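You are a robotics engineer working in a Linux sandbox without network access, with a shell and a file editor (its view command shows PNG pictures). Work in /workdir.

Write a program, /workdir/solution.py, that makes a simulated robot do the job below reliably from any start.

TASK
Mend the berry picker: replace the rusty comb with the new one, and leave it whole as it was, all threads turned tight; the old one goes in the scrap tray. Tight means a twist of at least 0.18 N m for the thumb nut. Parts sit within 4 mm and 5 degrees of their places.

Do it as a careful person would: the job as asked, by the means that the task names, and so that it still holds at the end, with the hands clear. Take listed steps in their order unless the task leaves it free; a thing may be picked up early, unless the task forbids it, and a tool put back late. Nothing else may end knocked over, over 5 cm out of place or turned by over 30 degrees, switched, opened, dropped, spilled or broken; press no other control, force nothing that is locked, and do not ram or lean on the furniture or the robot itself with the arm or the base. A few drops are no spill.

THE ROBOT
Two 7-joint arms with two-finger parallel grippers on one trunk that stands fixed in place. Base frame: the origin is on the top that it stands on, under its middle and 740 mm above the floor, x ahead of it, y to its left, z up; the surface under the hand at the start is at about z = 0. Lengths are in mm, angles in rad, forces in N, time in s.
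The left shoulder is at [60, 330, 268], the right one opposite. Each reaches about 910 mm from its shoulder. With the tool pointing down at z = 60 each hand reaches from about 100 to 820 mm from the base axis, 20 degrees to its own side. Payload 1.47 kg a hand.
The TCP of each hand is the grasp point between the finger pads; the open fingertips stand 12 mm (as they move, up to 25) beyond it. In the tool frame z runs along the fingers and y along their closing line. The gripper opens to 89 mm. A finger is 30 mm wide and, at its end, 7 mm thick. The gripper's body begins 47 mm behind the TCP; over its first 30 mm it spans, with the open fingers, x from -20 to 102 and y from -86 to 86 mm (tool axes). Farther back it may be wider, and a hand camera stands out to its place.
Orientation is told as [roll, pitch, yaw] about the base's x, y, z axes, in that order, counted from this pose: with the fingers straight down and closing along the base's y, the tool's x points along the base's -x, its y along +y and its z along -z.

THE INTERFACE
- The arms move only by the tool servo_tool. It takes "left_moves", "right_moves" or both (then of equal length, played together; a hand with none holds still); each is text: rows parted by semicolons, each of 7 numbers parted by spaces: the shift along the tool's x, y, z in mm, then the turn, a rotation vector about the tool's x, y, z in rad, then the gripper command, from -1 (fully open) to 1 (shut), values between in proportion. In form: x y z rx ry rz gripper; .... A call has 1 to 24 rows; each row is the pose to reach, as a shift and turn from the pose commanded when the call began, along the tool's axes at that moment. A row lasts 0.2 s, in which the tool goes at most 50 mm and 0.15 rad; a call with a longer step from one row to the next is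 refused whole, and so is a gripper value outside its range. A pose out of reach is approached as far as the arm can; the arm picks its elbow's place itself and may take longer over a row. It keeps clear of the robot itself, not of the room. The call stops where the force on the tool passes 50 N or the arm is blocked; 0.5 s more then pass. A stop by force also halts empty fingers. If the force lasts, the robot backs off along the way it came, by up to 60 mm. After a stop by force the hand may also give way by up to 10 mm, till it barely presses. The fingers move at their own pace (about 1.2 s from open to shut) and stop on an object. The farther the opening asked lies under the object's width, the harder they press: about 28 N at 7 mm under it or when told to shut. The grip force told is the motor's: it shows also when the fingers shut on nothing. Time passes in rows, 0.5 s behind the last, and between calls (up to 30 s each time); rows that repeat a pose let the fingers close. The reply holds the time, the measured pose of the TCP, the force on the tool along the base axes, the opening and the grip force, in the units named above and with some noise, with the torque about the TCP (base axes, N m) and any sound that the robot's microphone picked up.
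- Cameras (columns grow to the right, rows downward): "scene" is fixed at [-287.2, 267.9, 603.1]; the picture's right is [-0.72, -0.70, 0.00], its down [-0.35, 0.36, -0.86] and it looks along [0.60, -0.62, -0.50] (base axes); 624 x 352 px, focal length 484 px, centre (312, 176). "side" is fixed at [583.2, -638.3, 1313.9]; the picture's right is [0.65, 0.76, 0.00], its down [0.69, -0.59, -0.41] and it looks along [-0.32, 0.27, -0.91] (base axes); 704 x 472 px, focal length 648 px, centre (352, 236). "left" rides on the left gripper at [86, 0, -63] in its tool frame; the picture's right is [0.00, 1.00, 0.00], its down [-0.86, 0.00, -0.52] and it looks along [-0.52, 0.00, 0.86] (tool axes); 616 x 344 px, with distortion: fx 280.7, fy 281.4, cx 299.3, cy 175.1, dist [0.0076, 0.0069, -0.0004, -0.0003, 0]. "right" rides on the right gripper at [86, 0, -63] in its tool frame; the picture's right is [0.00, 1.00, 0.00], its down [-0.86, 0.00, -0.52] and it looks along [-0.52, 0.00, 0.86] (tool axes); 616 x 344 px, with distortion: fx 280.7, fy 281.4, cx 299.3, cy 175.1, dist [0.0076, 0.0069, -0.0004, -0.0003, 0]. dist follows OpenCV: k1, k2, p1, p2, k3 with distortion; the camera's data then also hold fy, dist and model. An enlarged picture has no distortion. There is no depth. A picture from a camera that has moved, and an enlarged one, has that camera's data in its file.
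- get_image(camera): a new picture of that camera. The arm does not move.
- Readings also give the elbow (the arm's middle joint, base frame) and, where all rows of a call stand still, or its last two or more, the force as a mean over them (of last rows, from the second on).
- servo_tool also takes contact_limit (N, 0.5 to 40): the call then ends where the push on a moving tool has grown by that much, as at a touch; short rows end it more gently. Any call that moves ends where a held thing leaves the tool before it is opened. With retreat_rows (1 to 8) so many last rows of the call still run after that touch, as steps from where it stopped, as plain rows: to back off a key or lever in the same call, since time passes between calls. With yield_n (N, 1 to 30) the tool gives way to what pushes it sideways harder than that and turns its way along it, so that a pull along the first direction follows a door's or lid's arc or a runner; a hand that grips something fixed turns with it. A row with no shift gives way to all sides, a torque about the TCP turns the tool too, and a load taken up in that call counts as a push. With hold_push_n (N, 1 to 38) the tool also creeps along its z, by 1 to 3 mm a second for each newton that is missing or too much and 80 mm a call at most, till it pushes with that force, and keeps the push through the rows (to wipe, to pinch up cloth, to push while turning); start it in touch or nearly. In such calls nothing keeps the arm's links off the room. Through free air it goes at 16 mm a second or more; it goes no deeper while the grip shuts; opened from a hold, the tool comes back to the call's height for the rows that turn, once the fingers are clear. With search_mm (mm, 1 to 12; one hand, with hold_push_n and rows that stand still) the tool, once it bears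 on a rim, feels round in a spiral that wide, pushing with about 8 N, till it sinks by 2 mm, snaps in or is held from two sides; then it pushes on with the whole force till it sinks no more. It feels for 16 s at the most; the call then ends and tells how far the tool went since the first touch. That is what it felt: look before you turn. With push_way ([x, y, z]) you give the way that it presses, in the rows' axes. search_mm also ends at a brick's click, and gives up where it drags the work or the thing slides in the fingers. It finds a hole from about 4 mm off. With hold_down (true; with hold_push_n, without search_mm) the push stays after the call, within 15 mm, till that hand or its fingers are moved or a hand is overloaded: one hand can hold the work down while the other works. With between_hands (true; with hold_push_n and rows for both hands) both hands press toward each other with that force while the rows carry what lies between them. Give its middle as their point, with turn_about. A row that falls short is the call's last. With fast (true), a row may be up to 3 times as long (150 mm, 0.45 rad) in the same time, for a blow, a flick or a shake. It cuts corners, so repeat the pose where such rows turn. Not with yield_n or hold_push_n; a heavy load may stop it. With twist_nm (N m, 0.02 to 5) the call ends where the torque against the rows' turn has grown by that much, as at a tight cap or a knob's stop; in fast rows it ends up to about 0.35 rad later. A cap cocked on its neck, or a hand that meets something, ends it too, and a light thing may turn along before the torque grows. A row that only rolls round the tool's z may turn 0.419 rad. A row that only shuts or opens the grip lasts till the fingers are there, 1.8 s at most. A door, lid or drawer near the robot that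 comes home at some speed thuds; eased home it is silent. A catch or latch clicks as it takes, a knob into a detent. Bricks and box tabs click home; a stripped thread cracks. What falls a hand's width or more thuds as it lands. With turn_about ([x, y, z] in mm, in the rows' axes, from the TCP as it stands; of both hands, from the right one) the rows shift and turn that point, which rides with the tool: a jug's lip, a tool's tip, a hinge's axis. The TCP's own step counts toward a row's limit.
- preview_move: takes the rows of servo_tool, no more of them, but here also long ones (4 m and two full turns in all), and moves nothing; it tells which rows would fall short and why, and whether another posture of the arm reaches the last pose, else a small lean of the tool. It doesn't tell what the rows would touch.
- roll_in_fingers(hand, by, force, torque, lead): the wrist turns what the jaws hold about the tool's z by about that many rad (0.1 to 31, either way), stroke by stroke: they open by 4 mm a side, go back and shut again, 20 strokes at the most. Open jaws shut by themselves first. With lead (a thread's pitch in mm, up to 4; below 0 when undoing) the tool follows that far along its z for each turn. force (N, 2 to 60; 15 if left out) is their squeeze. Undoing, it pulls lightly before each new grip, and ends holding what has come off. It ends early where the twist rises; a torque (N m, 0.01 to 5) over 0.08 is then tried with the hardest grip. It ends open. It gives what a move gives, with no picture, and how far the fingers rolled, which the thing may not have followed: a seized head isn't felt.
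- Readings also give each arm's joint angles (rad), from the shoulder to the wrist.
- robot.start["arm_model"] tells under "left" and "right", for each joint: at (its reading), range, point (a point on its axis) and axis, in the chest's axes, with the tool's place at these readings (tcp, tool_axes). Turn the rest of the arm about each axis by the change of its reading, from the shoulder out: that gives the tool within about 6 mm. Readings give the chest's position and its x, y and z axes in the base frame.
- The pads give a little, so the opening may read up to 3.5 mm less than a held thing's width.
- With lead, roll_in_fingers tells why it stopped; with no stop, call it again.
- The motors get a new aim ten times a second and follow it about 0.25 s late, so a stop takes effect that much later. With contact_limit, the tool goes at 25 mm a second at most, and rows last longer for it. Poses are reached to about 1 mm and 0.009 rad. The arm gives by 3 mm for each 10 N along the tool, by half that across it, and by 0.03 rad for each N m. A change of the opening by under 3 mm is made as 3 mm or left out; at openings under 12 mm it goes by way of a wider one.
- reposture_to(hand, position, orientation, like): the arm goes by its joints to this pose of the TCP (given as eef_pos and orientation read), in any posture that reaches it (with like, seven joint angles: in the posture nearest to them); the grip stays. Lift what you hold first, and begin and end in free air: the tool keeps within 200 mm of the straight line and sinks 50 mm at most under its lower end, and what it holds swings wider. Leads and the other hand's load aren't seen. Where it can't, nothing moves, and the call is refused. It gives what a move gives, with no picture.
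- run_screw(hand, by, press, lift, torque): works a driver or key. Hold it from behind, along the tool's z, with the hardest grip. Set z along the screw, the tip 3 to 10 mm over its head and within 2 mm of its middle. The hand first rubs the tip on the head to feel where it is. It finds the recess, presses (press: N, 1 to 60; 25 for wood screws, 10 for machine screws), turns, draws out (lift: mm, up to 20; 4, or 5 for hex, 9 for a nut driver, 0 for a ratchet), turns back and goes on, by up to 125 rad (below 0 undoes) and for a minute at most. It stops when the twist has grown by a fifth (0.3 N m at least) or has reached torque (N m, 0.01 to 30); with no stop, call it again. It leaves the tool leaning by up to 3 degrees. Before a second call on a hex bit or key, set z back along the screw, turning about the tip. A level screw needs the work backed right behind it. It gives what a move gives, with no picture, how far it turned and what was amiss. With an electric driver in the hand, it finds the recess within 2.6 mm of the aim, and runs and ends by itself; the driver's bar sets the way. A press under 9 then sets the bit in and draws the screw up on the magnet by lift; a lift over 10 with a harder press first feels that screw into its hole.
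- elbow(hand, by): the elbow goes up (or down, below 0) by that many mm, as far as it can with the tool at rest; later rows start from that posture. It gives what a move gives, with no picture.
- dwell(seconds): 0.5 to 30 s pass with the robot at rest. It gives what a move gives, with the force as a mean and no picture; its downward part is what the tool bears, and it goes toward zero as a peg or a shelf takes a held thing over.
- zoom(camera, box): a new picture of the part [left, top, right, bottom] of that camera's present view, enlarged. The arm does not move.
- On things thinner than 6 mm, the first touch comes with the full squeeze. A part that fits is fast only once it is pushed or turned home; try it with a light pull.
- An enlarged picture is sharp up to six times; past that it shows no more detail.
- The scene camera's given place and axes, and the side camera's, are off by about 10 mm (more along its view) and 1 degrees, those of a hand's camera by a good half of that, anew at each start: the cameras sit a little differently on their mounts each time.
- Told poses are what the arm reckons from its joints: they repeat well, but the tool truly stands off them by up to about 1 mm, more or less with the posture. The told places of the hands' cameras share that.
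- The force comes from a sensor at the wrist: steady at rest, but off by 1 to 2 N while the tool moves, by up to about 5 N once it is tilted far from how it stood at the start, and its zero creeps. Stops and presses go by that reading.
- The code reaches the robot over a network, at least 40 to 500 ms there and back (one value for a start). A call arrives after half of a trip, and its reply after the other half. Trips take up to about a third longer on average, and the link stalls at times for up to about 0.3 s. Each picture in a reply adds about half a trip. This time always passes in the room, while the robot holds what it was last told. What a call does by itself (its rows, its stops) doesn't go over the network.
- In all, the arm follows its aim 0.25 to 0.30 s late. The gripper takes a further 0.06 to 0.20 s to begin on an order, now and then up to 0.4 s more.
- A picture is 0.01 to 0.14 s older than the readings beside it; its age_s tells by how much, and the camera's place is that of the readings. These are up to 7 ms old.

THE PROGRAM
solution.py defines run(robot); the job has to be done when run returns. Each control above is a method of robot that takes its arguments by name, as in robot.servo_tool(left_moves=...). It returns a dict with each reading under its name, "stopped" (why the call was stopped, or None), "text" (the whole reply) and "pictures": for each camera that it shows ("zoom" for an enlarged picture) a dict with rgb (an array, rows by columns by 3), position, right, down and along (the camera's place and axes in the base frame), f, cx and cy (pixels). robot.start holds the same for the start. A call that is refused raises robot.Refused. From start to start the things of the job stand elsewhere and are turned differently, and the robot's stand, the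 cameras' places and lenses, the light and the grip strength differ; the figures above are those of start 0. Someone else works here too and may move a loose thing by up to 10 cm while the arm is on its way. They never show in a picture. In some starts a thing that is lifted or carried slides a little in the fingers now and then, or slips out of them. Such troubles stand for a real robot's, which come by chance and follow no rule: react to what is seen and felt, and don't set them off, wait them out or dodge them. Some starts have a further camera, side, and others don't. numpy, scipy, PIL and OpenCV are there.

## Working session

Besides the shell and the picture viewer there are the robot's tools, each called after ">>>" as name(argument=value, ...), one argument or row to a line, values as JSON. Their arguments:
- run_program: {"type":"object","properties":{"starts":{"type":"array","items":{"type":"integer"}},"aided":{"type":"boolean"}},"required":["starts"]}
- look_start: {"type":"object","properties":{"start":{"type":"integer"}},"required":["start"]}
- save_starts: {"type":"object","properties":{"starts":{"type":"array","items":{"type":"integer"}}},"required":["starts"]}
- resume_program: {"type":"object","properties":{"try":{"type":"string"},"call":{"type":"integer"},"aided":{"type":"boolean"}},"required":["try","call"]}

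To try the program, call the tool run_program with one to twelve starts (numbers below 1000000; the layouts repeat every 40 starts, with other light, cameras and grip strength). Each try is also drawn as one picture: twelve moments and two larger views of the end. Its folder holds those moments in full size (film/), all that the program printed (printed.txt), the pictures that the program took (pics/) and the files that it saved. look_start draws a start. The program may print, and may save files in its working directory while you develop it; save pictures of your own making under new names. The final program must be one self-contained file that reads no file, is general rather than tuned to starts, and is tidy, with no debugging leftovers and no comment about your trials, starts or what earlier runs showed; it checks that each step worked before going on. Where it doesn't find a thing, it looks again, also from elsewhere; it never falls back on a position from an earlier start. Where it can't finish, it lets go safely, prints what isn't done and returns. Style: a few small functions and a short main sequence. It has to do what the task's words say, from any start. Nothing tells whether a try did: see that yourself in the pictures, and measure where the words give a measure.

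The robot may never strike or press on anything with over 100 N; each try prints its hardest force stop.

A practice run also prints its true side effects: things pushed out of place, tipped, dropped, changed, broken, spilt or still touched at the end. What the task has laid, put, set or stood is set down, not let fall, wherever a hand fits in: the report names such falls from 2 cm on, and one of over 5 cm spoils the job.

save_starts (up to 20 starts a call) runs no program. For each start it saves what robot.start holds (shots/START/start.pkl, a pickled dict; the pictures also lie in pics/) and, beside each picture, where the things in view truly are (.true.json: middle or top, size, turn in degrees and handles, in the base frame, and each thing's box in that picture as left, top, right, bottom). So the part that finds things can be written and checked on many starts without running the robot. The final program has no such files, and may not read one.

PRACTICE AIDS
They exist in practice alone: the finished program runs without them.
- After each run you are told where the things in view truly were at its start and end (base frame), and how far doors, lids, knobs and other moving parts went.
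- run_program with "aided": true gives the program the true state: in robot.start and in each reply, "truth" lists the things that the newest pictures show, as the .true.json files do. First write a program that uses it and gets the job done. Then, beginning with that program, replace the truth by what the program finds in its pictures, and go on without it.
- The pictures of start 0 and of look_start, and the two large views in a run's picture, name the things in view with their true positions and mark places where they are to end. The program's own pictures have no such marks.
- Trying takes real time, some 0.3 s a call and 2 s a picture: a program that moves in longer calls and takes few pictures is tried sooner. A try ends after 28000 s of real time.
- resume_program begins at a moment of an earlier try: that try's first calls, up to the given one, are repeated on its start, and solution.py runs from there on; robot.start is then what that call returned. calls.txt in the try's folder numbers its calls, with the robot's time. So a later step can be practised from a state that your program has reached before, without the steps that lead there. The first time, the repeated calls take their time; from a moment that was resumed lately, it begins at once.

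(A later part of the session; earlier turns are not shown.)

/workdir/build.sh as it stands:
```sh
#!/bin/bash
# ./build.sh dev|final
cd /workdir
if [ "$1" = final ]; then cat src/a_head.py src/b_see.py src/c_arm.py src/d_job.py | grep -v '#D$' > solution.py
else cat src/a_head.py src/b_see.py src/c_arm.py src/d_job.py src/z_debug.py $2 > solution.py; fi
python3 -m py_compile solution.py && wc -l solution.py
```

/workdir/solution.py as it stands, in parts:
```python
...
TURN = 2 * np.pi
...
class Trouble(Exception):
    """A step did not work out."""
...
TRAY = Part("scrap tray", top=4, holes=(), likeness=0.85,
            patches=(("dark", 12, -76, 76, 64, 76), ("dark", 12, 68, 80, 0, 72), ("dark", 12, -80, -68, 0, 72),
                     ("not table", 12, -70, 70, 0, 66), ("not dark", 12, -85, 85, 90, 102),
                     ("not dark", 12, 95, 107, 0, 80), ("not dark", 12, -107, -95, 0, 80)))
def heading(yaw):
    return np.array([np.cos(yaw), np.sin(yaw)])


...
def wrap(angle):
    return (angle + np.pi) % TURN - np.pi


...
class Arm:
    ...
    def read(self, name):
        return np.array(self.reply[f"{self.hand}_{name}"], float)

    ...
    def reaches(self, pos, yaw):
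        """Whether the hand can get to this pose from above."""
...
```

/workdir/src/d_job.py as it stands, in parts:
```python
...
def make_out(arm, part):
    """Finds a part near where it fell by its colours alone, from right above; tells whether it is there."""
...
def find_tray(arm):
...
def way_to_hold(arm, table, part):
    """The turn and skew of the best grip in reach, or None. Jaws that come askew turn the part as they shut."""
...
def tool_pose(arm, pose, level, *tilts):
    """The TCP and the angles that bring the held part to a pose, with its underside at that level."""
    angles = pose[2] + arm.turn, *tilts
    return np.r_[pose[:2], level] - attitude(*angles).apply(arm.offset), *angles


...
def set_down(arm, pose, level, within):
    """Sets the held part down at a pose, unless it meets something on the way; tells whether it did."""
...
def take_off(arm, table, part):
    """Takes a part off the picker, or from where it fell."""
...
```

```bash
cd /workdir; cat src/c_arm.py
```

```text
# ---------------------------------------------------------------- moving

class Arm:
    """One arm with its hand and camera; pos and rot are the pose that it was last told."""

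    def __init__(self, robot, hand):
        self.robot, self.hand, self.side = robot, hand, 1 if hand == "left" else -1
        self.shoulder = np.array(robot.start["arm_model"][hand]["point"][0][:2])
        self.reply, self.grip, self.fix, self.ready = robot.start, -1.0, np.zeros(6), False
        self.held, self.offset, self.turn = None, None, None  # a part, its place in the tool's axes, the tool's yaw from its own
        self.askew = False
        self.pos, self.rot = self.measured()
        self.first = (self.pos, self.rot, robot.start["pictures"][hand])

    def read(self, name):
        return np.array(self.reply[f"{self.hand}_{name}"], float)

    def measured(self):
        return self.read("eef_pos"), Rotation.from_euler("xyz", self.read("orientation")) * DOWN

    @property
    def yaw(self):
        return (self.rot * DOWN).as_euler("xyz")[2]

    def rest(self):
        self.reply = self.robot.dwell(seconds=0.5)

    def take_stock(self):
        """Comes to rest and counts on from the measured pose."""
        self.rest()
        self.pos, self.rot = self.measured()

    def polar(self, pos, yaw):
        """Reach, bearing and height from the shoulder, and the wrist's turn, whose stop is at 0."""
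        dx, dy = pos[:2] - self.shoulder
        return np.array([np.hypot(dx, dy), np.arctan2(dy, dx), pos[2], (yaw - np.arctan2(dy, dx)) % TURN])

    def path(self, pos, yaw, pitch=0.0, roll=0.0, step=45):
        """Poses that lead to the goal by way of the lane and round the arm's base, and keep the wrist off its stop."""
        start, goal = self.polar(self.pos, self.yaw), self.polar(np.array(pos), yaw)
        points = np.linspace(self.pos, pos, 100)
        ramps = np.max([end[0] - 2 * np.maximum(abs(points[:, 1] - end[1]) - 20, 0) for end in points[[0, -1]]], 0)
        points[:, 0] = np.minimum(points[:, 0], np.maximum(ramps, LANE))
        reach, bearing, z, _ = np.array([self.polar(point, 0) for point in points]).T
        xy = self.shoulder + (np.maximum(reach, min(230, start[0], goal[0])) * heading(bearing)).T
        turns = np.linspace([start[3], *(self.rot * DOWN).as_euler("xyz")[1::-1]], [goal[3], pitch, roll], 100)
        track = np.c_[xy, z, bearing + turns[:, 0], turns[:, 1:]]
        rows = np.r_[0, np.cumsum(np.linalg.norm(np.diff(track, axis=0) / np.repeat([step, 0.14], 3), axis=1))]
        marks = np.linspace(0, rows[-1], int(rows[-1]) + 2)[1:]
        return [(row[:3], attitude(*row[3:])) for row in np.array([np.interp(marks, rows, column) for column in track.T]).T]

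    def moves(self, poses, grips=None):
        back = self.rot.inv()
        rows = [[*back.apply(pos - self.pos), *(back * rot).as_rotvec(), grip]
                for (pos, rot), grip in zip(poses, grips or itertools.repeat(self.grip))]
        return {self.hand + "_moves": "; ".join(" ".join(f"{value:.4f}" for value in row) for row in rows)}

    def run(self, poses, grips=None, **options):
        """Goes through the poses; tells whether it got to the last one."""
        for i in range(0, len(poses), 24):
            self.reply = self.robot.servo_tool(**self.moves(poses[i:i + 24], grips), **options)
            self.pos, self.rot = poses[i:i + 24][-1]
            pos, rot = self.measured()
            if self.reply["stopped"] or np.linalg.norm(pos - self.pos) > 7 or (rot * self.rot.inv()).magnitude() > 0.05:
                log('  stop', self.hand, brief(self))  #D
                self.take_stock()
                return False
        return True

    def go(self, pos, yaw, pitch=0.0, roll=0.0):
        if not self.run(self.path(pos, yaw, pitch, roll, 30 if self.held else 45)):
            raise Trouble(f"the {self.hand} hand did not get to {np.round(pos)}")

    def go_exactly(self, pos, *angles):
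        for _ in range(3):
            self.go(pos, *angles)
            self.take_stock()
            log('  exact', (self.pos - pos).round(2), (self.rot * attitude(*angles).inv()).as_rotvec().round(3))  #D
            if np.linalg.norm((self.pos - pos)[:2]) < 0.45 and (self.rot * attitude(*angles).inv()).magnitude() < 0.007:
                return

    def line(self, pos, step):
        count = int(np.linalg.norm(pos - self.pos) / step) + 1
        return [(point, self.rot) for point in np.linspace(self.pos, pos, count + 1)[1:]]

    def to_height(self, z):
        if not self.run(self.line(np.r_[self.pos[:2], z], 30)):
            raise Trouble(f"the {self.hand} hand did not get to a height of {z:.0f}")

    def feel_to(self, z, step, force=3.0):
        """Moves up or down until something resists; tells whether the way was free."""
        free = abs(z - self.pos[2]) < 0.1 or self.run(self.line(np.r_[self.pos[:2], z], step), contact_limit=force)
        log('  feel', round(z, 1), free, brief(self))  #D
        return free

    def jaws(self, opening):
        self.grip = max(-1.0, 1 - opening / 44.4)
        self.run([(self.pos, self.rot)] * 2)

    def holding(self):
        return self.held is not None and self.grip > 0 and -3 < self.read("width") - self.held.width < 7

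    def load(self):
        """The pose and level of the held part."""
        x, y, level = self.pos + self.rot.apply(self.offset)
        return np.array([x, y, self.yaw - self.turn]), level

    @property
    def travel(self):
        """The level at which the held part is carried."""
        return self.held.travel + SAG * self.askew

    def reaches(self, pos, yaw):
        """Whether the hand can get to this pose from above."""
        if not 0.25 < self.polar(pos, yaw)[3] < TURN - 0.25:
            return False
        poses = self.path([*pos[:2], CLEAR], yaw)[::-4][::-1] + [(pos, attitude(yaw))]
        text = self.robot.preview_move(**self.moves(poses))["text"]  #D
        if "fall short" in text: log('  preview', np.round(pos), round(yaw, 2), len(poses), text.replace('\n', ' | ')[:400])  #D
        return "fall short" not in text  #D
        return "fall short" not in self.robot.preview_move(**self.moves(poses))["text"]

    def swing(self, pos, yaw, joints):
        self.reply = self.robot.reposture_to(hand=self.hand, position=pos, orientation=[0, 0, yaw], like=joints)
        self.pos, self.rot = self.measured()

    def park(self):
        """Swings out to the side, with the bulge of the shoulder turned away from the table."""
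        self.to_height(420)
        self.run(self.line(np.array([350, 600 * self.side, 420]), 45))
        self.swing([315, 837 * self.side, 420], -1.07 * self.side, [1.55, -0.35, -2.6, 1.3, 0, 1.5, 1.0])
        self.ready = False

    def get_ready(self):
        """Takes a posture with the elbow up and the wrist in the middle of its range."""
        self.to_height(420)
        self.swing([350, 200 * self.side, 400], np.pi, [0.4, -0.5, 0, 2.0, 0, 1.5, 0.4])
        self.ready = True

    def look(self):
        self.take_stock()
        return View(self.robot.get_image(camera=self.hand)["pictures"][self.hand], self.fix)

    def look_out(self, x, y, z=380):
        """A wide view of the table, with the camera over this point if it can get there."""
        self.run(self.line(np.r_[self.pos[:2], max(self.pos[2], z - 80)], 30))
        self.grip = self.grip if self.held else -1.0
        self.run(self.path([x - 63, y, z], np.pi, 0.3))
        return self.look()

    def look_at(self, points, window):
        """An enlarged view of each point."""
        self.take_stock()
        first_pos, first_rot, first_picture = self.first
        views = []
        for point in points:
            corners = point + (window + 6) * np.array([[1, 1, 0], [1, -1, 0], [-1, 1, 0], [-1, -1, 0]])
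            pixels = View(first_picture, self.fix).pixels((first_rot * self.rot.inv()).apply(corners - self.pos) + first_pos)
            size = np.array(first_picture["rgb"].shape[1::-1])
            box = np.r_[np.clip(pixels.min(0), 0, size - 20), np.clip(pixels.max(0), 20, size)]
            views.append(View(self.robot.zoom(camera=self.hand, box=[int(v) for v in box])["pictures"]["zoom"], self.fix))
            keep(views[-1], point)  #D
        return views
```

```bash
cd /workdir; cat src/d_job.py
```

```text
# ---------------------------------------------------------------- finding

def lookouts(arm, part):
    """Wide views of the table, beginning near where the part was last seen."""
    near = -150 * arm.side if part.pose is None else part.pose[1]
    for x in (390, 320):
        for y in sorted(arm.side * np.arange(-150, 601, 150), key=lambda y: abs(y - near)):
            yield arm.look_out(x, y)


def look_over(arm, part, pose):
    """A close view that has the part in its middle if it lies at this pose."""
    x, y, _ = shifted(pose, part.middle)
    return arm.look_out(x + 40, y, 290)


def is_twin(part, pose):
    """Whether what was taken for one nut is the other."""
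    others = [seat_pose(nut) if nut.mounted else nut.pose for nut in NUTS if part in NUTS and nut is not part]
    return any(np.linalg.norm((pose - other)[:2]) < 22 for other in others)


def likenesses(view, part, levels, yaw=0.0):
    """The best few poses and levels at which a view shows something like the part; low ones near this yaw first."""
    keep(view, np.zeros(3))  #D
    found = [(score, pose, level) for level in levels
             for score, pose in likely_poses(view, replace(part, level=level)) if not is_twin(part, pose)]
    found.sort(key=lambda guess: guess[2] / 2000 + abs(wrap(guess[1][2] - yaw)) / 50 - guess[0])
    log('  lookout', part.name, [(round(float(s), 2), p.round(2).tolist(), l) for s, p, l in found[:4]])  #D
    return [(pose, level) for score, pose, level in found[:4] if score > max(part.likeness, found[0][0] - 0.08)]


def guesses(arm, part):
    """Poses and levels to try: where the part was last seen, then round about, then all over the table."""
    last_seen, tried = part.pose, []
    if last_seen is not None:
        yield last_seen, part.level
        view = look_over(arm, part, last_seen)
        for levels in (LEVELS[:1], LEVELS[1:]):
            yield from likenesses(view, part, levels, last_seen[2])
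    for view in lookouts(arm, part):
        for pose, level in likenesses(view, part, LEVELS[:1]):
            if sum(np.linalg.norm(pose - earlier) < 20 for earlier in tried) < 2:
                tried.append(pose)
                yield pose, level


def make_out(arm, part):
    """Finds a part near where it fell by its colours alone, from right above; tells whether it is there."""
    for _ in range(2):
        found = likenesses(look_over(arm, part, part.pose), part, LEVELS, part.pose[2])
        near = [(pose, level) for pose, level in found if np.linalg.norm((pose - part.pose)[:2]) < 130]
        if not near:
            return False
        part.pose, part.level = near[0]
    return True


def sight(arm, part, window):
    """Measures the part's pose from where the hand is; gives the camera's place and the holes, or None."""
    expected = part.rim_points()
    views = arm.look_at(expected, window)
    holes = holes_in(views, part, expected, window, least=0.35 if part.mounted else 0.45)
    if holes is None:
        return None
    part.pose = pose_between(holes, part.pose[2])
    return views[0].eye, holes


def close_in(arm, part, turn):
    """Comes down over a part in two looks, which also tell how high it lies; tells whether it is there."""
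    sightings, grip = [], part.level + part.grip[1]
    for z, window in ((max(CLEAR, grip + 110), 14), (grip + 50, 9)):
        arm.go([*grip_point(part, part.pose, 0)[:2], max(z, CLEAR + part.level / 2)], part.pose[2] + turn)
        sightings.append(arm.feel_to(z, 5, 5) and sight(arm, part, window))
        if not sightings[-1]:
            arm.to_height(max(arm.pos[2], CLEAR))
            return False
    rise = rise_of(sightings)
    log('  rise', part.name, part.level, rise)  #D
    if abs(rise) > 2.5:
        part.pose, part.level = pose_between(raised(*sightings[-1], rise), part.pose[2]), max(part.level + rise, 0)
    return True


def calibrate(arm, mark):
    """Looks at a pair of holes or studs from all sides, which shows how the camera truly sits."""
    pair, shots = mark.rim_points(), []
    for turn, z, back in ((2, 250, 0), (2, 180, 30), (1, 215, -10), (1, 280, 10), (0, 260, 60), (0, 175, 30)):
        yaw = mark.pose[2] + arm.side * turn * TURN / 4
        arm.run(arm.path([*(mark.pose[:2] + back * heading(yaw)), z], yaw))
        shots.append([view.picture for view in arm.look_at(pair, 26)])
    fix = max((arm.fix + [0, 0, depth, 0, 0, 0] for depth in (0, 10, -10, 20, -20, 30, -30)),
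              key=lambda fix: len(sightings_in(shots, fix, mark, pair, 26, least=0.45)))
    for window in (26, 3):
        sightings = sightings_in(shots, fix, mark, pair, window)
        if len(sightings) < 4:
            return False
        fix, pair = camera_fix(sightings, np.c_[pair[:, :2], [mark.top] * 2])
    arm.fix, STUDS.pose = fix, pose_between(pair, 0)
    mark.pose = STUDS.pose
    return True


def sight_studs(arm, turn):
    """Measures the studs anew, as the sole has play in its frame."""
    yaw = STUDS.pose[2] + turn
    for back, z, window in ((20, CLEAR, 5), (0, CLEAR + 30, 8), (50, CLEAR, 12)):
        arm.go([*(STUDS.pose[:2] + back * heading(yaw)), z], yaw)
        if sight(arm, STUDS, window):
            return
    raise Trouble("the studs are not to be seen")


def seat_pose(part):
    return shifted(STUDS.pose, 0, part.aside)


def on_studs(arm, part):
    """Whether the part is seen in line with its place on the picker."""
    seat = seat_pose(part)
    view = look_over(arm, part, seat)
    keep(view, np.r_[seat[:2], part.seat])  #D
    log('  on studs', part.name, [(round(float(s), 2), (p - seat).round(2).tolist()) for s, p in likely_poses(view, replace(part, level=part.seat))[:4]])  #D
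    return any(score > 0.78 and np.linalg.norm(part.rim_points(pose) - part.rim_points(seat), axis=1).max() < 11
               for score, pose in likely_poses(view, replace(part, level=part.seat)))


def find_tray(arm):
    for view in lookouts(arm, TRAY):
        keep(view, np.zeros(3))  #D
        log('  lookout tray', [(round(float(s), 2), p.round(2).tolist()) for s, p in likely_poses(view, TRAY)[:1]])  #D
        pose = best_pose([view], TRAY)
        if pose is not None:
            TRAY.pose = pose
            return
    raise Trouble("the scrap tray is not to be found")


class Table:
    """A map of the free table."""

    def __init__(self, views):
        free = np.max([view.plan(colours(view)["table"], GRID, 0) for view in views], 0) > 0.5
        free = ndimage.binary_opening(ndimage.median_filter(free, 3), iterations=3) & (GRID[..., 0] > 85)
        self.room = ndimage.distance_transform_edt(np.pad(free, 1))[1:-1, 1:-1] * CELL
        self.taken = []

    def room_at(self, point):
        i, j = np.clip((point - GRID[0, 0]) / CELL, 0, np.array(GRID.shape[:2]) - 1).astype(int)
        return min([self.room[i, j]] + [max(np.linalg.norm(point - spot) - radius, 0) for spot, radius in self.taken])

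    def reserve(self, arm, part):
        """A pose for the part on free table, in easy reach and near the picker."""
        reach = np.linalg.norm(GRID - arm.shoulder, axis=2)
        spare = np.min([self.room - part.room, reach - 260, 640 - reach]
                       + [np.linalg.norm(GRID - spot, axis=2) - radius - part.radius for spot, radius in self.taken], 0)
        merit = 100 * np.minimum(spare, 6) - np.linalg.norm(GRID - STUDS.pose[:2], axis=2)
        best = np.unravel_index(np.argmax(merit), merit.shape)
        if spare[best] < -15:
            raise Trouble(f"there is no room for the {part.name}")
        self.taken.append((GRID[best], part.radius))
        yaw = STUDS.pose[2] + arm.polar(np.r_[GRID[best], 0], 0)[1] - arm.polar(STUDS.pose, 0)[1]
        log('  spot', part.name, GRID[best], round(yaw, 2), spare[best].round())  #D
        return np.r_[GRID[best] - part.middle * heading(yaw), yaw]


# ---------------------------------------------------------------- taking

def grip_point(part, pose, level):
    return np.r_[pose[:2] + part.grip[0] * heading(pose[2]), level + part.grip[1]]


def way_to_hold(arm, table, part):
    """The turn and skew of the best grip in reach, or None. Jaws that come askew turn the part as they shut."""
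    pos = grip_point(part, part.pose, part.level)
    turns = [STUDS.pose[2] + nut_turn(arm) - part.pose[2]] if part in NUTS and part.level > 40 else part.turns

    def cost(way):
        yaw = part.pose[2] + sum(way)
        camera, *sides = (table.room_at(shifted(np.r_[pos[:2], yaw], *to)[:2]) for to in ((-125, 0), (0, 65), (0, -65)))
        room = min(camera, 40) + 2 * min(*sides, 15)
        return 300 * abs(way[1]) - room + 5 * abs(arm.polar(pos, yaw)[3] - np.pi) + 100 * part.missed.count(way)

    for turn, skew in sorted(itertools.product(turns, (0, 0.25, -0.25, 0.5, -0.5, 0.75, -0.75)), key=cost):
        if arm.reaches(pos, part.pose[2] + turn + skew):
            log('  way', part.name, round(turn, 2), skew)  #D
            return turn, skew
    return None


def grasp(arm, part, turn, skew=0.0):
    """Comes down round the part and shuts the jaws on it."""
    pos, yaw = grip_point(part, part.pose, part.level), part.pose[2] + turn + skew
    arm.jaws(part.width + (8 if part.mounted and part in NUTS else 15) + 65 * abs(skew))
    arm.go([*pos[:2], arm.pos[2]], yaw)
    arm.go_exactly(pos + [0, 0, 35], yaw)
    arm.feel_to(pos[2] - 14 * part.perched, 3)
    if arm.pos[2] > pos[2] + (3 if part.mounted else 9):
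        part.missed += ((turn, skew),)
        raise Trouble(f"something is in the way at the {part.name}")
    arm.jaws(0)
    log('  grasp', part.name, brief(arm))  #D
    arm.held, arm.turn, arm.askew = part, turn, False
    arm.offset = attitude(turn).inv().apply([-part.grip[0], 0, part.level - arm.pos[2]])
    if not arm.holding():
        raise Trouble(f"the jaws did not shut squarely on the {part.name}")


def check_hold(arm):
    """Measures, by its holes, how the part now sits in the fingers; if they are not found, it hangs askew."""
    part = arm.held
    arm.take_stock()
    part.pose, part.level = arm.load()
    expected = part.rim_points()
    views = arm.look_at(expected, 12)
    holes = holes_in(views, part, expected, 12, least=0.42)
    if not arm.holding():
        raise Trouble(f"the {part.name} has slipped out")
    arm.askew = holes is None and not any(score > 0.35 and np.linalg.norm(centre - point) < 2.5
                                          for view, point in zip(views, expected)
                                          for score, centre in rim_centres(view, point, part.rims, 3))
    if arm.askew: log('  ASKEW', part.name)  #D
    if holes is not None:
        holes = raised(views[0].eye, holes, rise_of([(views[0].eye, holes)]))
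        log('  in hand', part.name, arm.rot.inv().apply(holes - expected).round(2).tolist(), brief(arm))  #D
        arm.offset = arm.rot.inv().apply(holes.mean(0) - arm.pos) + [0, 0, part.top]
        arm.turn = wrap(arm.yaw - pose_between(holes, part.pose[2])[2])


def lift(arm):
    """Raises the held part to its travelling height."""
    arm.to_height(max(arm.travel + arm.offset[2], arm.pos[2]))
    arm.held.mounted = False
    check_hold(arm)
    if arm.travel + arm.offset[2] > arm.pos[2] + 2:
        arm.to_height(arm.travel + arm.offset[2])


def touch(arm, part, way):
    """Feels with shut fingers how high a part lies that rests on something."""
    arm.jaws(0)
    arm.go([*grip_point(part, part.pose, 0)[:2], CLEAR + 25], part.pose[2] + sum(way))
    arm.feel_to(part.crown + 20, 3, 2.5)
    part.level = max(arm.pos[2] - 25 - part.crown, 0)
    log('  touch', part.name, round(part.level, 1))  #D
    arm.to_height(arm.pos[2] + 25)
    return way


def home_in(arm, table, part):
    """Finds a loose part, on the table or on top of something, and hovers over it; gives the way to hold it."""
    last_seen = part.pose
    for part.pose, part.level in guesses(arm, part):
        way = way_to_hold(arm, table, part)
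        if way:
            arm.jaws(part.width + 20 + 55 * abs(way[1]))
            if close_in(arm, part, sum(way)) and not is_twin(part, part.pose):
                return touch(arm, part, way) if part.perched else way
    part.pose = last_seen
    way = last_seen is not None and make_out(arm, part) and way_to_hold(arm, table, part)
    if not way:
        raise Trouble(f"the {part.name} is not to be found within reach")
    return touch(arm, part, way)


def pick_up(arm, table, part):
    grasp(arm, part, *home_in(arm, table, part))
    if part.perched:
        draw_off(arm)
    else:
        lift(arm)


def draw_off(arm):
    """Draws the held part up along the studs; if it sticks, it is left on them."""
    part = arm.held
    top = STUDS.top + 2 - part.hollow + arm.offset[2]
    if not any(arm.pos[2] > top or arm.feel_to(top, 4, 6) for _ in range(2)):
        lower(arm, part.seat)
        release(arm, seat_pose(part), part.seat)
        raise Trouble(f"the {part.name} did not come off the studs")
    lift(arm)


def turn_at_studs(arm, table, part):
    """The yaw of the tool, counted from the picker's, with which the part will be held there."""
    if part in NUTS:
        return nut_turn(arm)
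    return (part.pose is not None and way_to_hold(arm, table, part) or part.turns)[0]


def lift_off(arm, table, part):
    part.pose, part.level = STUDS.pose, part.seat
    turn = turn_at_studs(arm, table, part)
    sight_studs(arm, turn)
    part.pose = STUDS.pose
    grasp(arm, part, turn)
    draw_off(arm)


# ---------------------------------------------------------------- putting

def tool_pose(arm, pose, level, *tilts):
    """The TCP and the angles that bring the held part to a pose, with its underside at that level."""
    angles = pose[2] + arm.turn, *tilts
    return np.r_[pose[:2], level] - attitude(*angles).apply(arm.offset), *angles


def lower(arm, level):
    """Lowers the held part until it bears, firmly enough to right a tilt; tells how far over this level that is."""
    z = level + arm.offset[2]
    if arm.holding() and (arm.pos[2] < z + 12 or arm.feel_to(z + 10, 4, 8)):
        arm.feel_to(z - 6, 1.2, 8)
    if not arm.holding():
        raise Trouble(f"the {arm.held.name} has slipped out")
    return arm.pos[2] - z


def release(arm, pose, level):
    part, arm.held = arm.held, None
    part.pose, part.level = pose, level
    arm.jaws(part.width + 9)
    arm.to_height(max(arm.pos[2], CLEAR))


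def set_down(arm, pose, level, within):
    """Sets the held part down at a pose, unless it meets something on the way; tells whether it did."""
    arm.go(*tool_pose(arm, pose, arm.travel))
    check_hold(arm)
    if lower(arm, level) > within + SAG * arm.askew:
        lift(arm)
        return False
    release(arm, pose, level)
    return True


def set_aside(arm, table):
    part = arm.held
    while part.spot is None or not set_down(arm, part.spot, 0.0, 12):
        part.spot = table.reserve(arm, part)


def lay_in_tray(arm):
    comb = arm.held
    for yaw in sorted(TRAY.pose[2] + np.arange(4) * TURN / 4, key=lambda yaw: abs(wrap(yaw + arm.turn - arm.yaw))):
        pose = np.r_[TRAY.pose[:2] + 36 * heading(yaw), yaw]
        if arm.reaches(*tool_pose(arm, pose, TRAY.top)[:2]):
            set_down(arm, pose, TRAY.top, 8)
            break
    find_tray(arm)
    if arm.held or np.linalg.norm(comb.pose[:2] - 36 * heading(comb.pose[2]) - TRAY.pose[:2]) > 20:
        raise Trouble(f"the {comb.name} is not in the tray")


def carry_over(arm, pose):
    """Brings the held part over the studs; tells whether it still sits true in the fingers."""
    goal, yaw = tool_pose(arm, pose, arm.travel)
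    if arm.held is NEW_COMB:  # its tines swing round in the lane, clear of the robot and the studs
        over = np.array([LANE, np.clip(arm.pos[1], goal[1] - 220, goal[1] + 220), arm.pos[2]])
        for wrist in (arm.polar(arm.pos, arm.yaw)[3], arm.polar(goal, yaw)[3]):
            arm.go(over, wrist + arm.polar(over, 0)[1])
    arm.go(goal, yaw)
    check_hold(arm)
    return not arm.askew


def thread_on(arm, pose):
    """Lowers the held part's holes over the studs' tips; tells whether they went in."""
    tips = STUDS.top - arm.held.hollow
    arm.go(*tool_pose(arm, pose, tips + 9))
    arm.go_exactly(*tool_pose(arm, pose, tips + 3))
    arm.feel_to(tips - 5.5 + arm.offset[2], 1.0, 2.5)
    if arm.holding() and arm.load()[1] > tips - 4:
        arm.run([(arm.pos, arm.rot)] * 2, hold_push_n=6, search_mm=4)
        log('  search', brief(arm))  #D
        arm.take_stock()
    return arm.holding() and arm.load()[1] < tips - 4


def mount(arm, table):
    """Puts the held part on the studs. A nut comes to rest on the first turn of the thread."""
    part, pose = arm.held, seat_pose(arm.held)
    level = part.seat + THREAD * (part in NUTS)
    if part in NUTS:
        arm.turn = nut_turn(arm)
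    if arm.askew or not (carry_over(arm, pose) and thread_on(arm, pose) and lower(arm, level) < 6):
        draw_off(arm)
        set_aside(arm, table)
        raise Trouble(f"the {part.name} did not go onto the studs")
    part.mounted = True
    release(arm, pose, level)


# ---------------------------------------------------------------- the nuts

def nut_turn(arm):
    """The tool's yaw, counted from the picker's, at which the fingers pass beside the handle."""
    return min((TURN / 4, -TURN / 4), key=lambda turn: abs(arm.polar(STUDS.pose, STUDS.pose[2] + turn)[3] - np.pi))


def take_hold(arm, nut, way):
    """Takes a nut on its stud, with the wrist at the start of a stroke that way (1 is up)."""
    nut.pose = seat_pose(nut)
    arm.jaws(nut.width + 8)
    if not close_in(arm, nut, nut_turn(arm)):
        raise Trouble("the nut is not on its stud")
    grasp(arm, nut, nut_turn(arm) - way * STROKE / 2)
    arm.held = None


def spin(arm, nut, way, **options):
    """Three strokes that turn the nut up (1) or down (-1); tells whether nothing stopped them."""
    pos, rot, poses = arm.pos, arm.rot, []
    for _ in range(3):
        nut.level = np.clip(nut.level + way * LEAD * STROKE / TURN, nut.seat - 0.5, nut.seat + THREAD + 0.5)
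        end = np.r_[pos[:2], nut.level + nut.grip[1]]
        turned = [Rotation.from_euler("z", way * (STROKE - 0.002) * k / 3) * rot for k in range(4)]
        poses += list(zip(np.linspace(pos, end, 4), turned)) + [(end, r) for r in turned[::-1]]
        pos = end
    arm.grip = 1 - (nut.width + 8) / 44.4
    free = arm.run(poses, ([1.0] * 4 + [arm.grip] * 4) * 3, **options)
    log('  spin', free, brief(arm))  #D
    return free


def comes_free(arm):
    """Pulls lightly at the nut; the hand stays up if it came along."""
    arm.jaws(0)
    arm.rest()
    z, before = arm.pos[2], arm.read("force")[2]
    arm.to_height(z + 2.5)
    arm.rest()
    log('  pull', before, brief(arm))  #D
    if before - arm.read("force")[2] < 2.5 and arm.feel_to(z + 12, 2):
        return True
    arm.to_height(z)
    return False


def unscrew(arm, nut):
    take_hold(arm, nut, 1)
    for _ in range(16):
        if not spin(arm, nut, 1):
            break
        if nut.level > nut.seat + THREAD + 0.4 and comes_free(arm):
            arm.held = nut
            return lift(arm)
    raise Trouble("the nut does not come off")


def tighten(arm, nut):
    """Runs a nut down till it bears, then turns it with a twist well over the one asked for."""
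    take_hold(arm, nut, -1)
    if all(spin(arm, nut, -1, twist_nm=0.12) for _ in range(15)) or nut.level > nut.seat + 2:
        raise Trouble("the nut did not come down on the handle")
    nut.level, firm = nut.seat, 0
    for _ in range(TRIES):
        arm.jaws(nut.width + 8)
        arm.go(grip_point(nut, nut.pose, nut.seat), nut.pose[2] + nut_turn(arm) + 0.4)
        arm.reply = arm.robot.roll_in_fingers(hand=arm.hand, by=0.8, force=30, torque=0.4, lead=LEAD)
        log('  roll', brief(arm))  #D
        firm += "rose to the torque" in arm.reply["text"]
        arm.take_stock()
        if firm == 2:
            arm.grip = 1 - arm.read("width") / 44.4
            return arm.to_height(CLEAR)
    raise Trouble("the nut did not get tight")


# ---------------------------------------------------------------- the whole picker

def hemmed_in(arms):
    """Whether the tines end so near an arm's base that a comb cannot be lifted past it."""
    tips = STUDS.rim_points()[:, :2] - 100 * heading(STUDS.pose[2])
    return any(np.linalg.norm(tips - arm.shoulder, axis=1).min() < 110 for arm in arms)


def slide_into_frame(arm, pose):
    """Dips a corner of the sole into the frame, slides it up to both walls and lays it flat; tells whether it went in."""
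    arm.go(*tool_pose(arm, shifted(pose, 16, -5), PICKER.travel, NOD, LEAN))
    for way, nod in (((0, 14), NOD), ((-30, 0), 0.0)):
        lower(arm, 3)
        arm.to_height(arm.pos[2] + 3)
        arm.run(arm.line(arm.pos + shifted(pose, *way) - pose, 1.5), contact_limit=3.5)
        log('  slide', arm.load(), brief(arm))  #D
        arm.run(arm.path(*tool_pose(arm, arm.load()[0], arm.load()[1] - 3, nod)))
    return lower(arm, 0) < 6 and (arm.load()[0] - pose)[:2] @ heading(pose[2]) < 5


def turn_round(arm, table, picker):
    """Lifts the picker out of its frame by the handle and puts it back the other way round."""
    turn, _ = home_in(arm, table, picker)
    start, level = picker.pose, picker.level
    if picker.spot is None:
        picker.spot = shifted(start, 2 * picker.middle) + [0, 0, TURN / 2]
    grasp(arm, picker, turn)
    arm.to_height(arm.pos[2] + 4)
    check_hold(arm)
    for back, rise in ((0, 9), (18, 9), (18, picker.travel)):
        arm.go(*tool_pose(arm, shifted(start, back), level + rise, NOD))
    seated = slide_into_frame(arm, picker.spot)
    release(arm, arm.load()[0], 0.0)
    home_in(arm, table, picker)
    log('  turned', seated, picker.pose, picker.spot, picker.level)  #D
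    if not seated or picker.level or np.linalg.norm(picker.rim_points() - picker.rim_points(picker.spot), axis=1).max() > 6:
        raise Trouble("the picker does not sit in its frame")
    STUDS.pose, picker.spot = picker.pose, None


# ---------------------------------------------------------------- the job

def take_off(arm, table, part):
    """Takes a part off the picker, or from where it fell."""
    if not part.mounted:
        pick_up(arm, table, part)
    elif part in NUTS:
        unscrew(arm, part)
    else:
        lift_off(arm, table, part)


def remove(arm, table, part):
    if not arm.held:
        take_off(arm, table, part)
    set_aside(arm, table)


def scrap(arm, table, part):
    if part.mounted:
        find_tray(arm)
    if not arm.held:
        take_off(arm, table, part)
    lay_in_tray(arm)


def fit(arm, table, part):
    """Fetches a part and puts it in its place on the picker."""
    if not (part.mounted or arm.held):
        sight_studs(arm, turn_at_studs(arm, table, part))
        pick_up(arm, table, part)
        part.spot = part.pose if part.spot is None else part.spot
    if arm.held:
        mount(arm, table)
    if part in NUTS:
        tighten(arm, part)


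def recover(arm, table, part):
    """Sees what has become of a part after a mishap."""
    if arm.holding() and not part.mounted:
        return
    if arm.holding():
        lower(arm, 0)
    if arm.held:
        part.pose, part.level, arm.held = arm.load()[0], 0.0, None
    arm.jaws(max(arm.read("width"), part.width + 9))
    arm.to_height(max(arm.pos[2], CLEAR + 30))
    if part is PICKER:
        return
    was_mounted, part.mounted = part.mounted, on_studs(arm, part)
    if part.mounted and part not in NUTS:
        part.pose = seat_pose(part)
        touch(arm, part, [turn_at_studs(arm, table, part)])
        part.mounted = part.level < part.seat + 5
    elif part.mounted and not (was_mounted and part.level):
        part.level = part.seat + THREAD


def persist(step, arm, table, part):
    """Repeats a step until it works, or keeps failing in the same way."""
    troubles = []
    while True:
        try:
            if troubles:
                recover(arm, table, part)
            return step(arm, table, part)
        except Trouble as trouble:
            log('  TROUBLE', trouble, brief(arm))  #D
            troubles.append(str(trouble))
            if len(troubles) == TRIES or troubles.count(str(trouble)) == 4:
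                raise


def call_up(arm, other):
    """Parks the other arm and readies this one."""
    if not arm.ready:
        other.park()
        arm.get_ready()


def find_picker(arms):
    """Finds the picker; gives the arms, first the one that has it at the easier distance."""
    scout, other = sorted(arms, key=lambda arm: abs(arm.pos[1]))
    call_up(scout, other)
    for PICKER.pose, _ in guesses(scout, PICKER):
        arm, other = sorted(arms, key=lambda arm: abs(arm.polar(PICKER.pose, 0)[0] - 480))
        call_up(arm, other)
        if calibrate(arm, PICKER):
            return arm, other
        call_up(*sorted(arms, key=lambda arm: arm is not scout))
    raise Trouble("the picker is not to be found")


def survey(arm):
    """Notes where the new comb and the tray lie, and keeps room free for the parts that come off."""
    views = [arm.look_out(390, arm.side * y) for y in (-150, 50, 250)]
    table = Table(views)
    NEW_COMB.pose, TRAY.pose = best_pose(views, NEW_COMB), best_pose(views, TRAY)
    log('  survey', NEW_COMB.pose, TRAY.pose)  #D
    for part in (HOOD, HANDLE, *NUTS):
        part.spot = table.reserve(arm, part)
    return table


def arm_for(step, arm, other):
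    """Readies the arm for a step: the other one serves a tray that is beyond the first."""
    if step is scrap and (TRAY.pose is None or arm.polar(TRAY.pose, 0)[0] > 700):
        call_up(other, arm)
        if not (calibrate(other, STUDS) or calibrate(other, STUDS)):
            raise Trouble(f"the {other.hand} hand's camera does not find the studs")
        return other
    call_up(arm, other)
    return arm


def let_go(arm):
    """Sets down what the hand holds right where it is, and lifts the hand clear."""
    if arm.holding():
        arm.feel_to(arm.offset[2] - 4, 2)
    arm.held = None
    arm.jaws(arm.read("width") + 9)
    arm.feel_to(max(arm.pos[2], 300), 5, 10)


def run(robot):
    arms = [Arm(robot, "left"), Arm(robot, "right")]
    steps = [(remove, part) for part in (*NUTS, HANDLE, HOOD)] + [(scrap, OLD_COMB)]
    steps += [(fit, part) for part in (NEW_COMB, HOOD, HANDLE, *NUTS)]
    try:
        arm, other = find_picker(arms)
        table = survey(arm)
        if hemmed_in(arms):
            steps = [(turn_round, PICKER), *steps, (turn_round, PICKER)]
        while steps:
            step, part = steps[0]
            persist(step, arm_for(step, arm, other), table, part)
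            steps.pop(0)
        print("The picker is mended.")
    except (Trouble, robot.Refused) as trouble:
        print(f"Stopped: {trouble}. Not done:", ", ".join(f"{step.__name__} ({part.name})" for step, part in steps))
    for arm in arms:
        let_go(arm)
```

```bash
cd /workdir; ls runs | tail -15; grep -n "TROUBLE\|lookout rusty\|lookout tray" runs/034_start81/log.txt | cut -c1-260 | head -30; cat runs/034_start81/printed.txt | tail -5
```

```text
033_start116
033_start117
033_start118
034_start106
034_start110
034_start119
034_start80
034_start81
034_start86
034_start87
034_start88
034_start92
034_start95
034_start98
034_start99
342: 210  468.5   TROUBLE the right hand did not get to [ 369. -115.  193.] [270.0, 176.9, 191.5] [-0.004, -0.002, -2.571] F[-0.2, 0.3, -0.4] T[-0.02, -0.03, 0.0] w0.0 g21.8 
370: 270  539.6   TROUBLE something is in the way at the handle [272.9, 229.8, 173.9] [0.0, 0.0, -3.053] F[0.5, 0.5, 0.0] T[-0.05, 0.07, 0.0] w36.7 g0.1 
384: 298  574.8   TROUBLE something is in the way at the handle [270.9, 230.2, 171.6] [0.001, -0.003, 2.983] F[-0.6, 0.6, 0.9] T[0.04, -0.01, 0.03] w53.0 g1.0 
451: 393  714.6   lookout tray [(0.96, [189.0, -144.0, 0.0])]
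469: 419  756.7   TROUBLE the rusty comb has slipped out [152.4, -144.0, 94.5] [0.002, 0.002, -1.578] F[-0.5, 0.2, -0.3] T[-0.01, -0.07, 0.0] w0.0 g22.5 
482: 446  797.0   TROUBLE something is in the way at the rusty comb [139.5, -146.9, 61.0] [0.0, -0.002, -1.518] F[0.0, 0.7, 0.2] T[-0.08, 0.0, 0.01] w46.8 g0.1 
496: 468  817.5   lookout rusty comb [(0.97, [138.0, -147.0, 3.14], 0.0), (0.81, [144.0, -147.0, 0.13], 0.0)]
509: 480  817.5   lookout rusty comb [(0.94, [144.0, -147.0, 3.14], 25.0), (0.88, [150.0, -147.0, 3.14], 50.0), (0.8, [156.0, -147.0, 3.14], 75.0), (0.77, [150.0, -147.0, 0.13], 25.0)]
516: 500  852.1   lookout rusty comb [(0.95, [132.0, -147.0, 3.27], 0.0), (0.84, [141.0, -147.0, 0.13], 0.0)]
529: 516  859.4   lookout rusty comb [(0.94, [132.0, -150.0, 3.27], 0.0), (0.84, [141.0, -150.0, 0.0], 0.0)]
542: 532  867.3   lookout rusty comb [(0.8, [135.0, -162.0, 3.27], 0.0), (0.72, [141.0, -159.0, 0.0], 0.0)]
543: 536  875.0   lookout rusty comb [(0.58, [141.0, -174.0, 6.02], 0.0), (0.58, [117.0, -171.0, 3.8], 0.0), (0.57, [138.0, -174.0, 2.88], 0.0)]
544: 540  883.9   lookout rusty comb [(0.88, [138.0, -135.0, 0.26], 0.0), (0.86, [135.0, -135.0, 3.4], 0.0)]
545: 544  890.4   lookout rusty comb [(0.86, [129.0, -135.0, 3.27], 0.0), (0.76, [144.0, -147.0, 6.15], 0.0)]
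546: 548  897.9   lookout rusty comb [(0.96, [135.0, -147.0, 3.14], 0.0), (0.84, [144.0, -147.0, 0.13], 0.0)]
547: 552  904.7   lookout rusty comb [(0.96, [132.0, -150.0, 3.14], 0.0), (0.83, [144.0, -147.0, 0.13], 0.0)]
548: 556  912.2   lookout rusty comb [(0.96, [135.0, -147.0, 3.14], 0.0), (0.83, [144.0, -147.0, 0.13], 0.0)]
549: 560  920.3   lookout rusty comb [(0.89, [141.0, -153.0, 0.0], 0.0), (0.94, [135.0, -153.0, 3.14], 0.0)]
550: 564  930.1   lookout rusty comb [(0.94, [132.0, -141.0, 3.14], 0.0), (0.85, [141.0, -141.0, 0.13], 0.0)]
551: 568  937.5   lookout rusty comb [(0.79, [129.0, -150.0, 3.4], 0.0), (0.65, [144.0, -162.0, 6.02], 0.0)]
552: 572  946.6   lookout rusty comb [(0.96, [138.0, -147.0, 3.14], 0.0), (0.94, [144.0, -147.0, 3.14], 25.0), (0.88, [150.0, -147.0, 3.14], 50.0), (0.79, [156.0, -147.0, 3.14], 75.0)]
553: 576  963.6   lookout rusty comb [(0.97, [138.0, -147.0, 3.14], 0.0), (0.94, [144.0, -147.0, 3.27], 25.0), (0.88, [150.0, -147.0, 3.14], 50.0), (0.79, [156.0, -147.0, 3.14], 75.0)]
566: 588  963.6   TROUBLE the rusty comb is not to be found within reach [157.0, -146.2, 290.2] [0.002, 0.297, 3.14] F[-0.3, 0.4, -0.2] T[-0.03, -0.07, -0.01] w88.9 g0.1 
580: 610  997.5   lookout rusty comb [(0.96, [138.0, -147.0, 3.27], 0.0), (0.82, [144.0, -147.0, 0.13], 0.0)]
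593: 622  997.5   lookout rusty comb [(0.94, [144.0, -147.0, 3.27], 25.0), (0.88, [150.0, -147.0, 3.14], 50.0), (0.79, [156.0, -147.0, 3.14], 75.0), (0.78, [150.0, -147.0, 0.13], 25.0)]
603: 645 1032.1   lookout rusty comb [(0.95, [132.0, -147.0, 3.27], 0.0), (0.83, [141.0, -147.0, 0.0], 0.0)]
616: 661 1039.3   lookout rusty comb [(0.94, [132.0, -150.0, 3.27], 0.0), (0.84, [144.0, -150.0, 0.0], 0.0)]
629: 677 1047.2   lookout rusty comb [(0.8, [135.0, -162.0, 3.27], 0.0), (0.72, [141.0, -159.0, 0.0], 0.0)]
630: 681 1054.8   lookout rusty comb [(0.67, [93.0, -201.0, 4.84], 0.0), (0.58, [141.0, -174.0, 6.02], 0.0), (0.56, [99.0, -180.0, 1.96], 0.0), (0.57, [138.0, -174.0, 2.88], 0.0)]
631: 685 1063.2   lookout rusty comb [(0.88, [138.0, -135.0, 0.26], 0.0), (0.86, [135.0, -138.0, 3.4], 0.0)]
Stopped: the rusty comb is not to be found within reach. Not done: scrap (rusty comb), fit (new comb), fit (hood), fit (handle), fit (thumb nut), fit (thumb nut), turn_round (picker)
```

```bash
cd /workdir; cat src/z_debug.py
```

```text
# ---- debugging aids (not in the final program)
import pickle as _pickle
np.set_printoptions(suppress=True, linewidth=220, precision=2)
_LOG = open('log.txt', 'w'); _S = {'n': 0, 'calls': 0, 't': 0, 'truth': None, 'step': 0}
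def log(*a):
    print('%4d %6.1f' % (_S['calls'], _S['t']), *a, file=_LOG, flush=True)
_RESUME = None   # (state file, step number)
_STOP = None
_CAP = 1400
def _parts(): return dict(new=NEW_COMB, old=OLD_COMB, n0=NUTS[0], n1=NUTS[1], handle=HANDLE, hood=HOOD, tray=TRAY, studs=STUDS, picker=PICKER)
_find_picker, _survey, _hemmed_in, _arm_for, _persist = find_picker, survey, hemmed_in, arm_for, persist
def find_picker(arms):
    if not _RESUME:
        _S['arms'] = _find_picker(arms); return _S['arms']
    d = _pickle.load(open(_RESUME[0], 'rb')); out = []
    for hand, fix, grip, first, shoulder, ready in d['arms']:
        a = arms[hand == 'right']
        a.fix, a.grip, a.first, a.shoulder, a.ready = fix, grip, (first[0], Rotation.from_quat(first[1]), first[2]), shoulder, ready; a.take_stock(); out.append(a)
    table = Table.__new__(Table); table.__dict__.update(d['table'])
    for n, p in _parts().items(): p.__dict__.update(d['parts'][n])
    _S.update(arms=out, table=table, hemmed=d['hemmed'])
    return out
def survey(arm):
    if not _RESUME: _S['table'] = _survey(arm)
    return _S['table']
def hemmed_in(arms):
    if not _RESUME: _S['hemmed'] = _hemmed_in(arms)
    return _S['hemmed']
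def arm_for(step, arm, other):
    k = _S['step'] = _S['step'] + 1
    if _RESUME and k < _RESUME[1]: return None
    if _STOP and k > _STOP: raise SystemError('stop')
    log('==', k, step.__name__)
    arms = [(a.hand, a.fix, a.grip, (a.first[0], a.first[1].as_quat(), a.first[2]), a.shoulder, a.ready) for a in (arm, other)]
    _pickle.dump(dict(arms=arms, table=_S['table'].__dict__, calls=_S['calls'], hemmed=_S['hemmed'],
                      parts={n: {f: getattr(p, f) for f in ('pose', 'level', 'spot', 'mounted', 'missed')} for n, p in _parts().items()}), open('state%02d.pkl' % k, 'wb'))
    return _arm_for(step, arm, other)
def persist(step, arm, table, part):
    if arm: _persist(step, arm, table, part)
def dbg_breakaway(arm):
    for nut in NUTS:
        nut.level = nut.seat
        take_hold(arm, nut, 1); arm.jaws(36); arm.rest(); t0 = arm.read('ft_torque')[2]; out = []; arm.jaws(0)
        for k in range(14):
            arm.run([(arm.pos, Rotation.from_euler('z', 0.03) * arm.rot)] * 3); out.append(float(round(arm.read('ft_torque')[2] - t0, 2)))
        log('  BREAK', out)
        arm.jaws(36); arm.to_height(CLEAR)
def brief(arm):
    r, h = arm.reply, arm.hand
    ex = [l for l in r['text'].split('\n') if not l.startswith(('left_', 'right_', 'chest', 'time_s')) and 'joints allow' not in l]
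    return f"{r[h+'_eef_pos']} {r[h+'_orientation']} F{r[h+'_force']} T{r[h+'_ft_torque']} w{r[h+'_width']} g{r[h+'_finger_force']} " + ' | '.join(ex)
def keep(view, point):
    _S['n'] += 1
    _pickle.dump(dict(pic=view.picture, eye=view.eye, axes=view.axes, point=point, call=_S['calls']), open('z%04d.pkl' % _S['calls'], 'wb'))
class _Spy:
    def __init__(self, robot): 
        self.robot, self.start, self.Refused = robot, dict(robot.start), robot.Refused
        if _RESUME: self.start['pictures'] = dict(left=None, right=None); _S['calls'] = _pickle.load(open(_RESUME[0], 'rb'))['calls']
    def __getattr__(self, name):
        def call(**kw):
            _S['calls'] += 1
            if _S['calls'] > _CAP: raise SystemError('cap')
            r = getattr(self.robot, name)(**kw)
            _S['t'] = r.get('time_s', _S['t'])
            if r.get('truth'):
                for t in r['truth']:
                    if 'centre' in t:
                        k = (t['name'], tuple(t['centre']), t['yaw'], t['tilt'])
                        if k not in _S.setdefault('seen', set()): _S['seen'].add(k); log('     TRUE', *k)
            if 'sound' in r.get('text', '') or 'thud' in r.get('text', '') or 'heard' in r.get('text', ''): log('     SOUND', [l for l in r['text'].split('\n') if 'sound' in l or 'heard' in l])
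            return r
        return call
_run = run
def _after(): pass
def run(robot):
    import traceback
    try:
        _run(_Spy(robot)); _after()
    except Exception:
        log(traceback.format_exc()); print(traceback.format_exc()[-200:])
    log('== end')
```

```bash
cd /workdir; rm -rf src_034; cp -r src src_034; python3 - <<'E'
p='src/d_job.py'; s=open(p).read()
a='''    for turn, skew in sorted(itertools.product(turns, (0, 0.25, -0.25, 0.5, -0.5, 0.75, -0.75)), key=cost):
'''
b='''    for turn, skew in sorted(itertools.product(turns, (0, 0.25, -0.25, 0.5, -0.5, 0.75, -0.75)), key=cost)[:14]:
'''
assert a in s; s=s.replace(a,b)
a='''def lay_in_tray(arm):
    comb = arm.held
    for yaw in sorted(TRAY.pose[2] + np.arange(4) * TURN / 4, key=lambda yaw: abs(wrap(yaw + arm.turn - arm.yaw))):
        pose = np.r_[TRAY.pose[:2] + 36 * heading(yaw), yaw]
        if arm.reaches(*tool_pose(arm, pose, TRAY.top)[:2]):
            set_down(arm, pose, TRAY.top, 8)
            break
    find_tray(arm)
    if arm.held or np.linalg.norm(comb.pose[:2] - 36 * heading(comb.pose[2]) - TRAY.pose[:2]) > 20:
        raise Trouble(f"the {comb.name} is not in the tray")
'''
b='''def place_in_tray(yaw):
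    """The pose of a comb that lies in the tray at this yaw."""
    return np.r_[TRAY.pose[:2] + 36 * heading(yaw), yaw]


def in_tray(comb):
    return not comb.perched and np.linalg.norm(comb.pose - place_in_tray(comb.pose[2])) < 20


def lay_in_tray(arm):
    comb = arm.held
    for yaw in sorted(TRAY.pose[2] + np.arange(4) * TURN / 4, key=lambda yaw: abs(wrap(yaw + arm.turn - arm.yaw))):
        if arm.reaches(*tool_pose(arm, place_in_tray(yaw), TRAY.top)[:2]):
            set_down(arm, place_in_tray(yaw), TRAY.top, 8)
            break
    find_tray(arm)
    if arm.held or not in_tray(comb):
        raise Trouble(f"the {comb.name} is not in the tray")
'''
assert a in s; s=s.replace(a,b)
a='''    if part.mounted:
        find_tray(arm)
    if not arm.held:
        take_off(arm, table, part)
    lay_in_tray(arm)
'''
b='''    if part.mounted:
        find_tray(arm)
    elif not arm.held and make_out(arm, part) and in_tray(part) and not way_to_hold(arm, table, part):
        return  # it has slipped into the tray, at a place where the hand cannot get at it
    if not arm.held:
        take_off(arm, table, part)
    lay_in_tray(arm)
'''
assert a in s; s=s.replace(a,b)
open(p,'w').write(s)
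E
./build.sh final; grep -n "log(\|keep(\|brief(\|#D\|truth" solution.py; python3 -m pyflakes solution.py 2>&1 | head; awk 'length>130' solution.py | wc -l
python3 - <<'E'
import ast,re
src=open('/workdir/solution.py').read()
t=ast.parse(src)
names=[n.name for n in ast.walk(t) if isinstance(n,(ast.FunctionDef,ast.ClassDef))]+[x.id for n in t.body if isinstance(n,ast.Assign) for x in n.targets if isinstance(x,ast.Name)]
for n in names:
    c=len(re.findall(r'\b'+n+r'\b',src))
    if c<2: print('unused',n)
E
```

```text
1074 solution.py
147:    r, g, b = np.log(cv2.GaussianBlur(view.picture["rgb"].astype(np.float32), (0, 0), 0.8) + 10).transpose(2, 0, 1)
163:    grey, small = np.log(view.picture["rgb"].mean(2, dtype=np.float32) + 10), (size, size)
python3.13: No module named pyflakes
0
```

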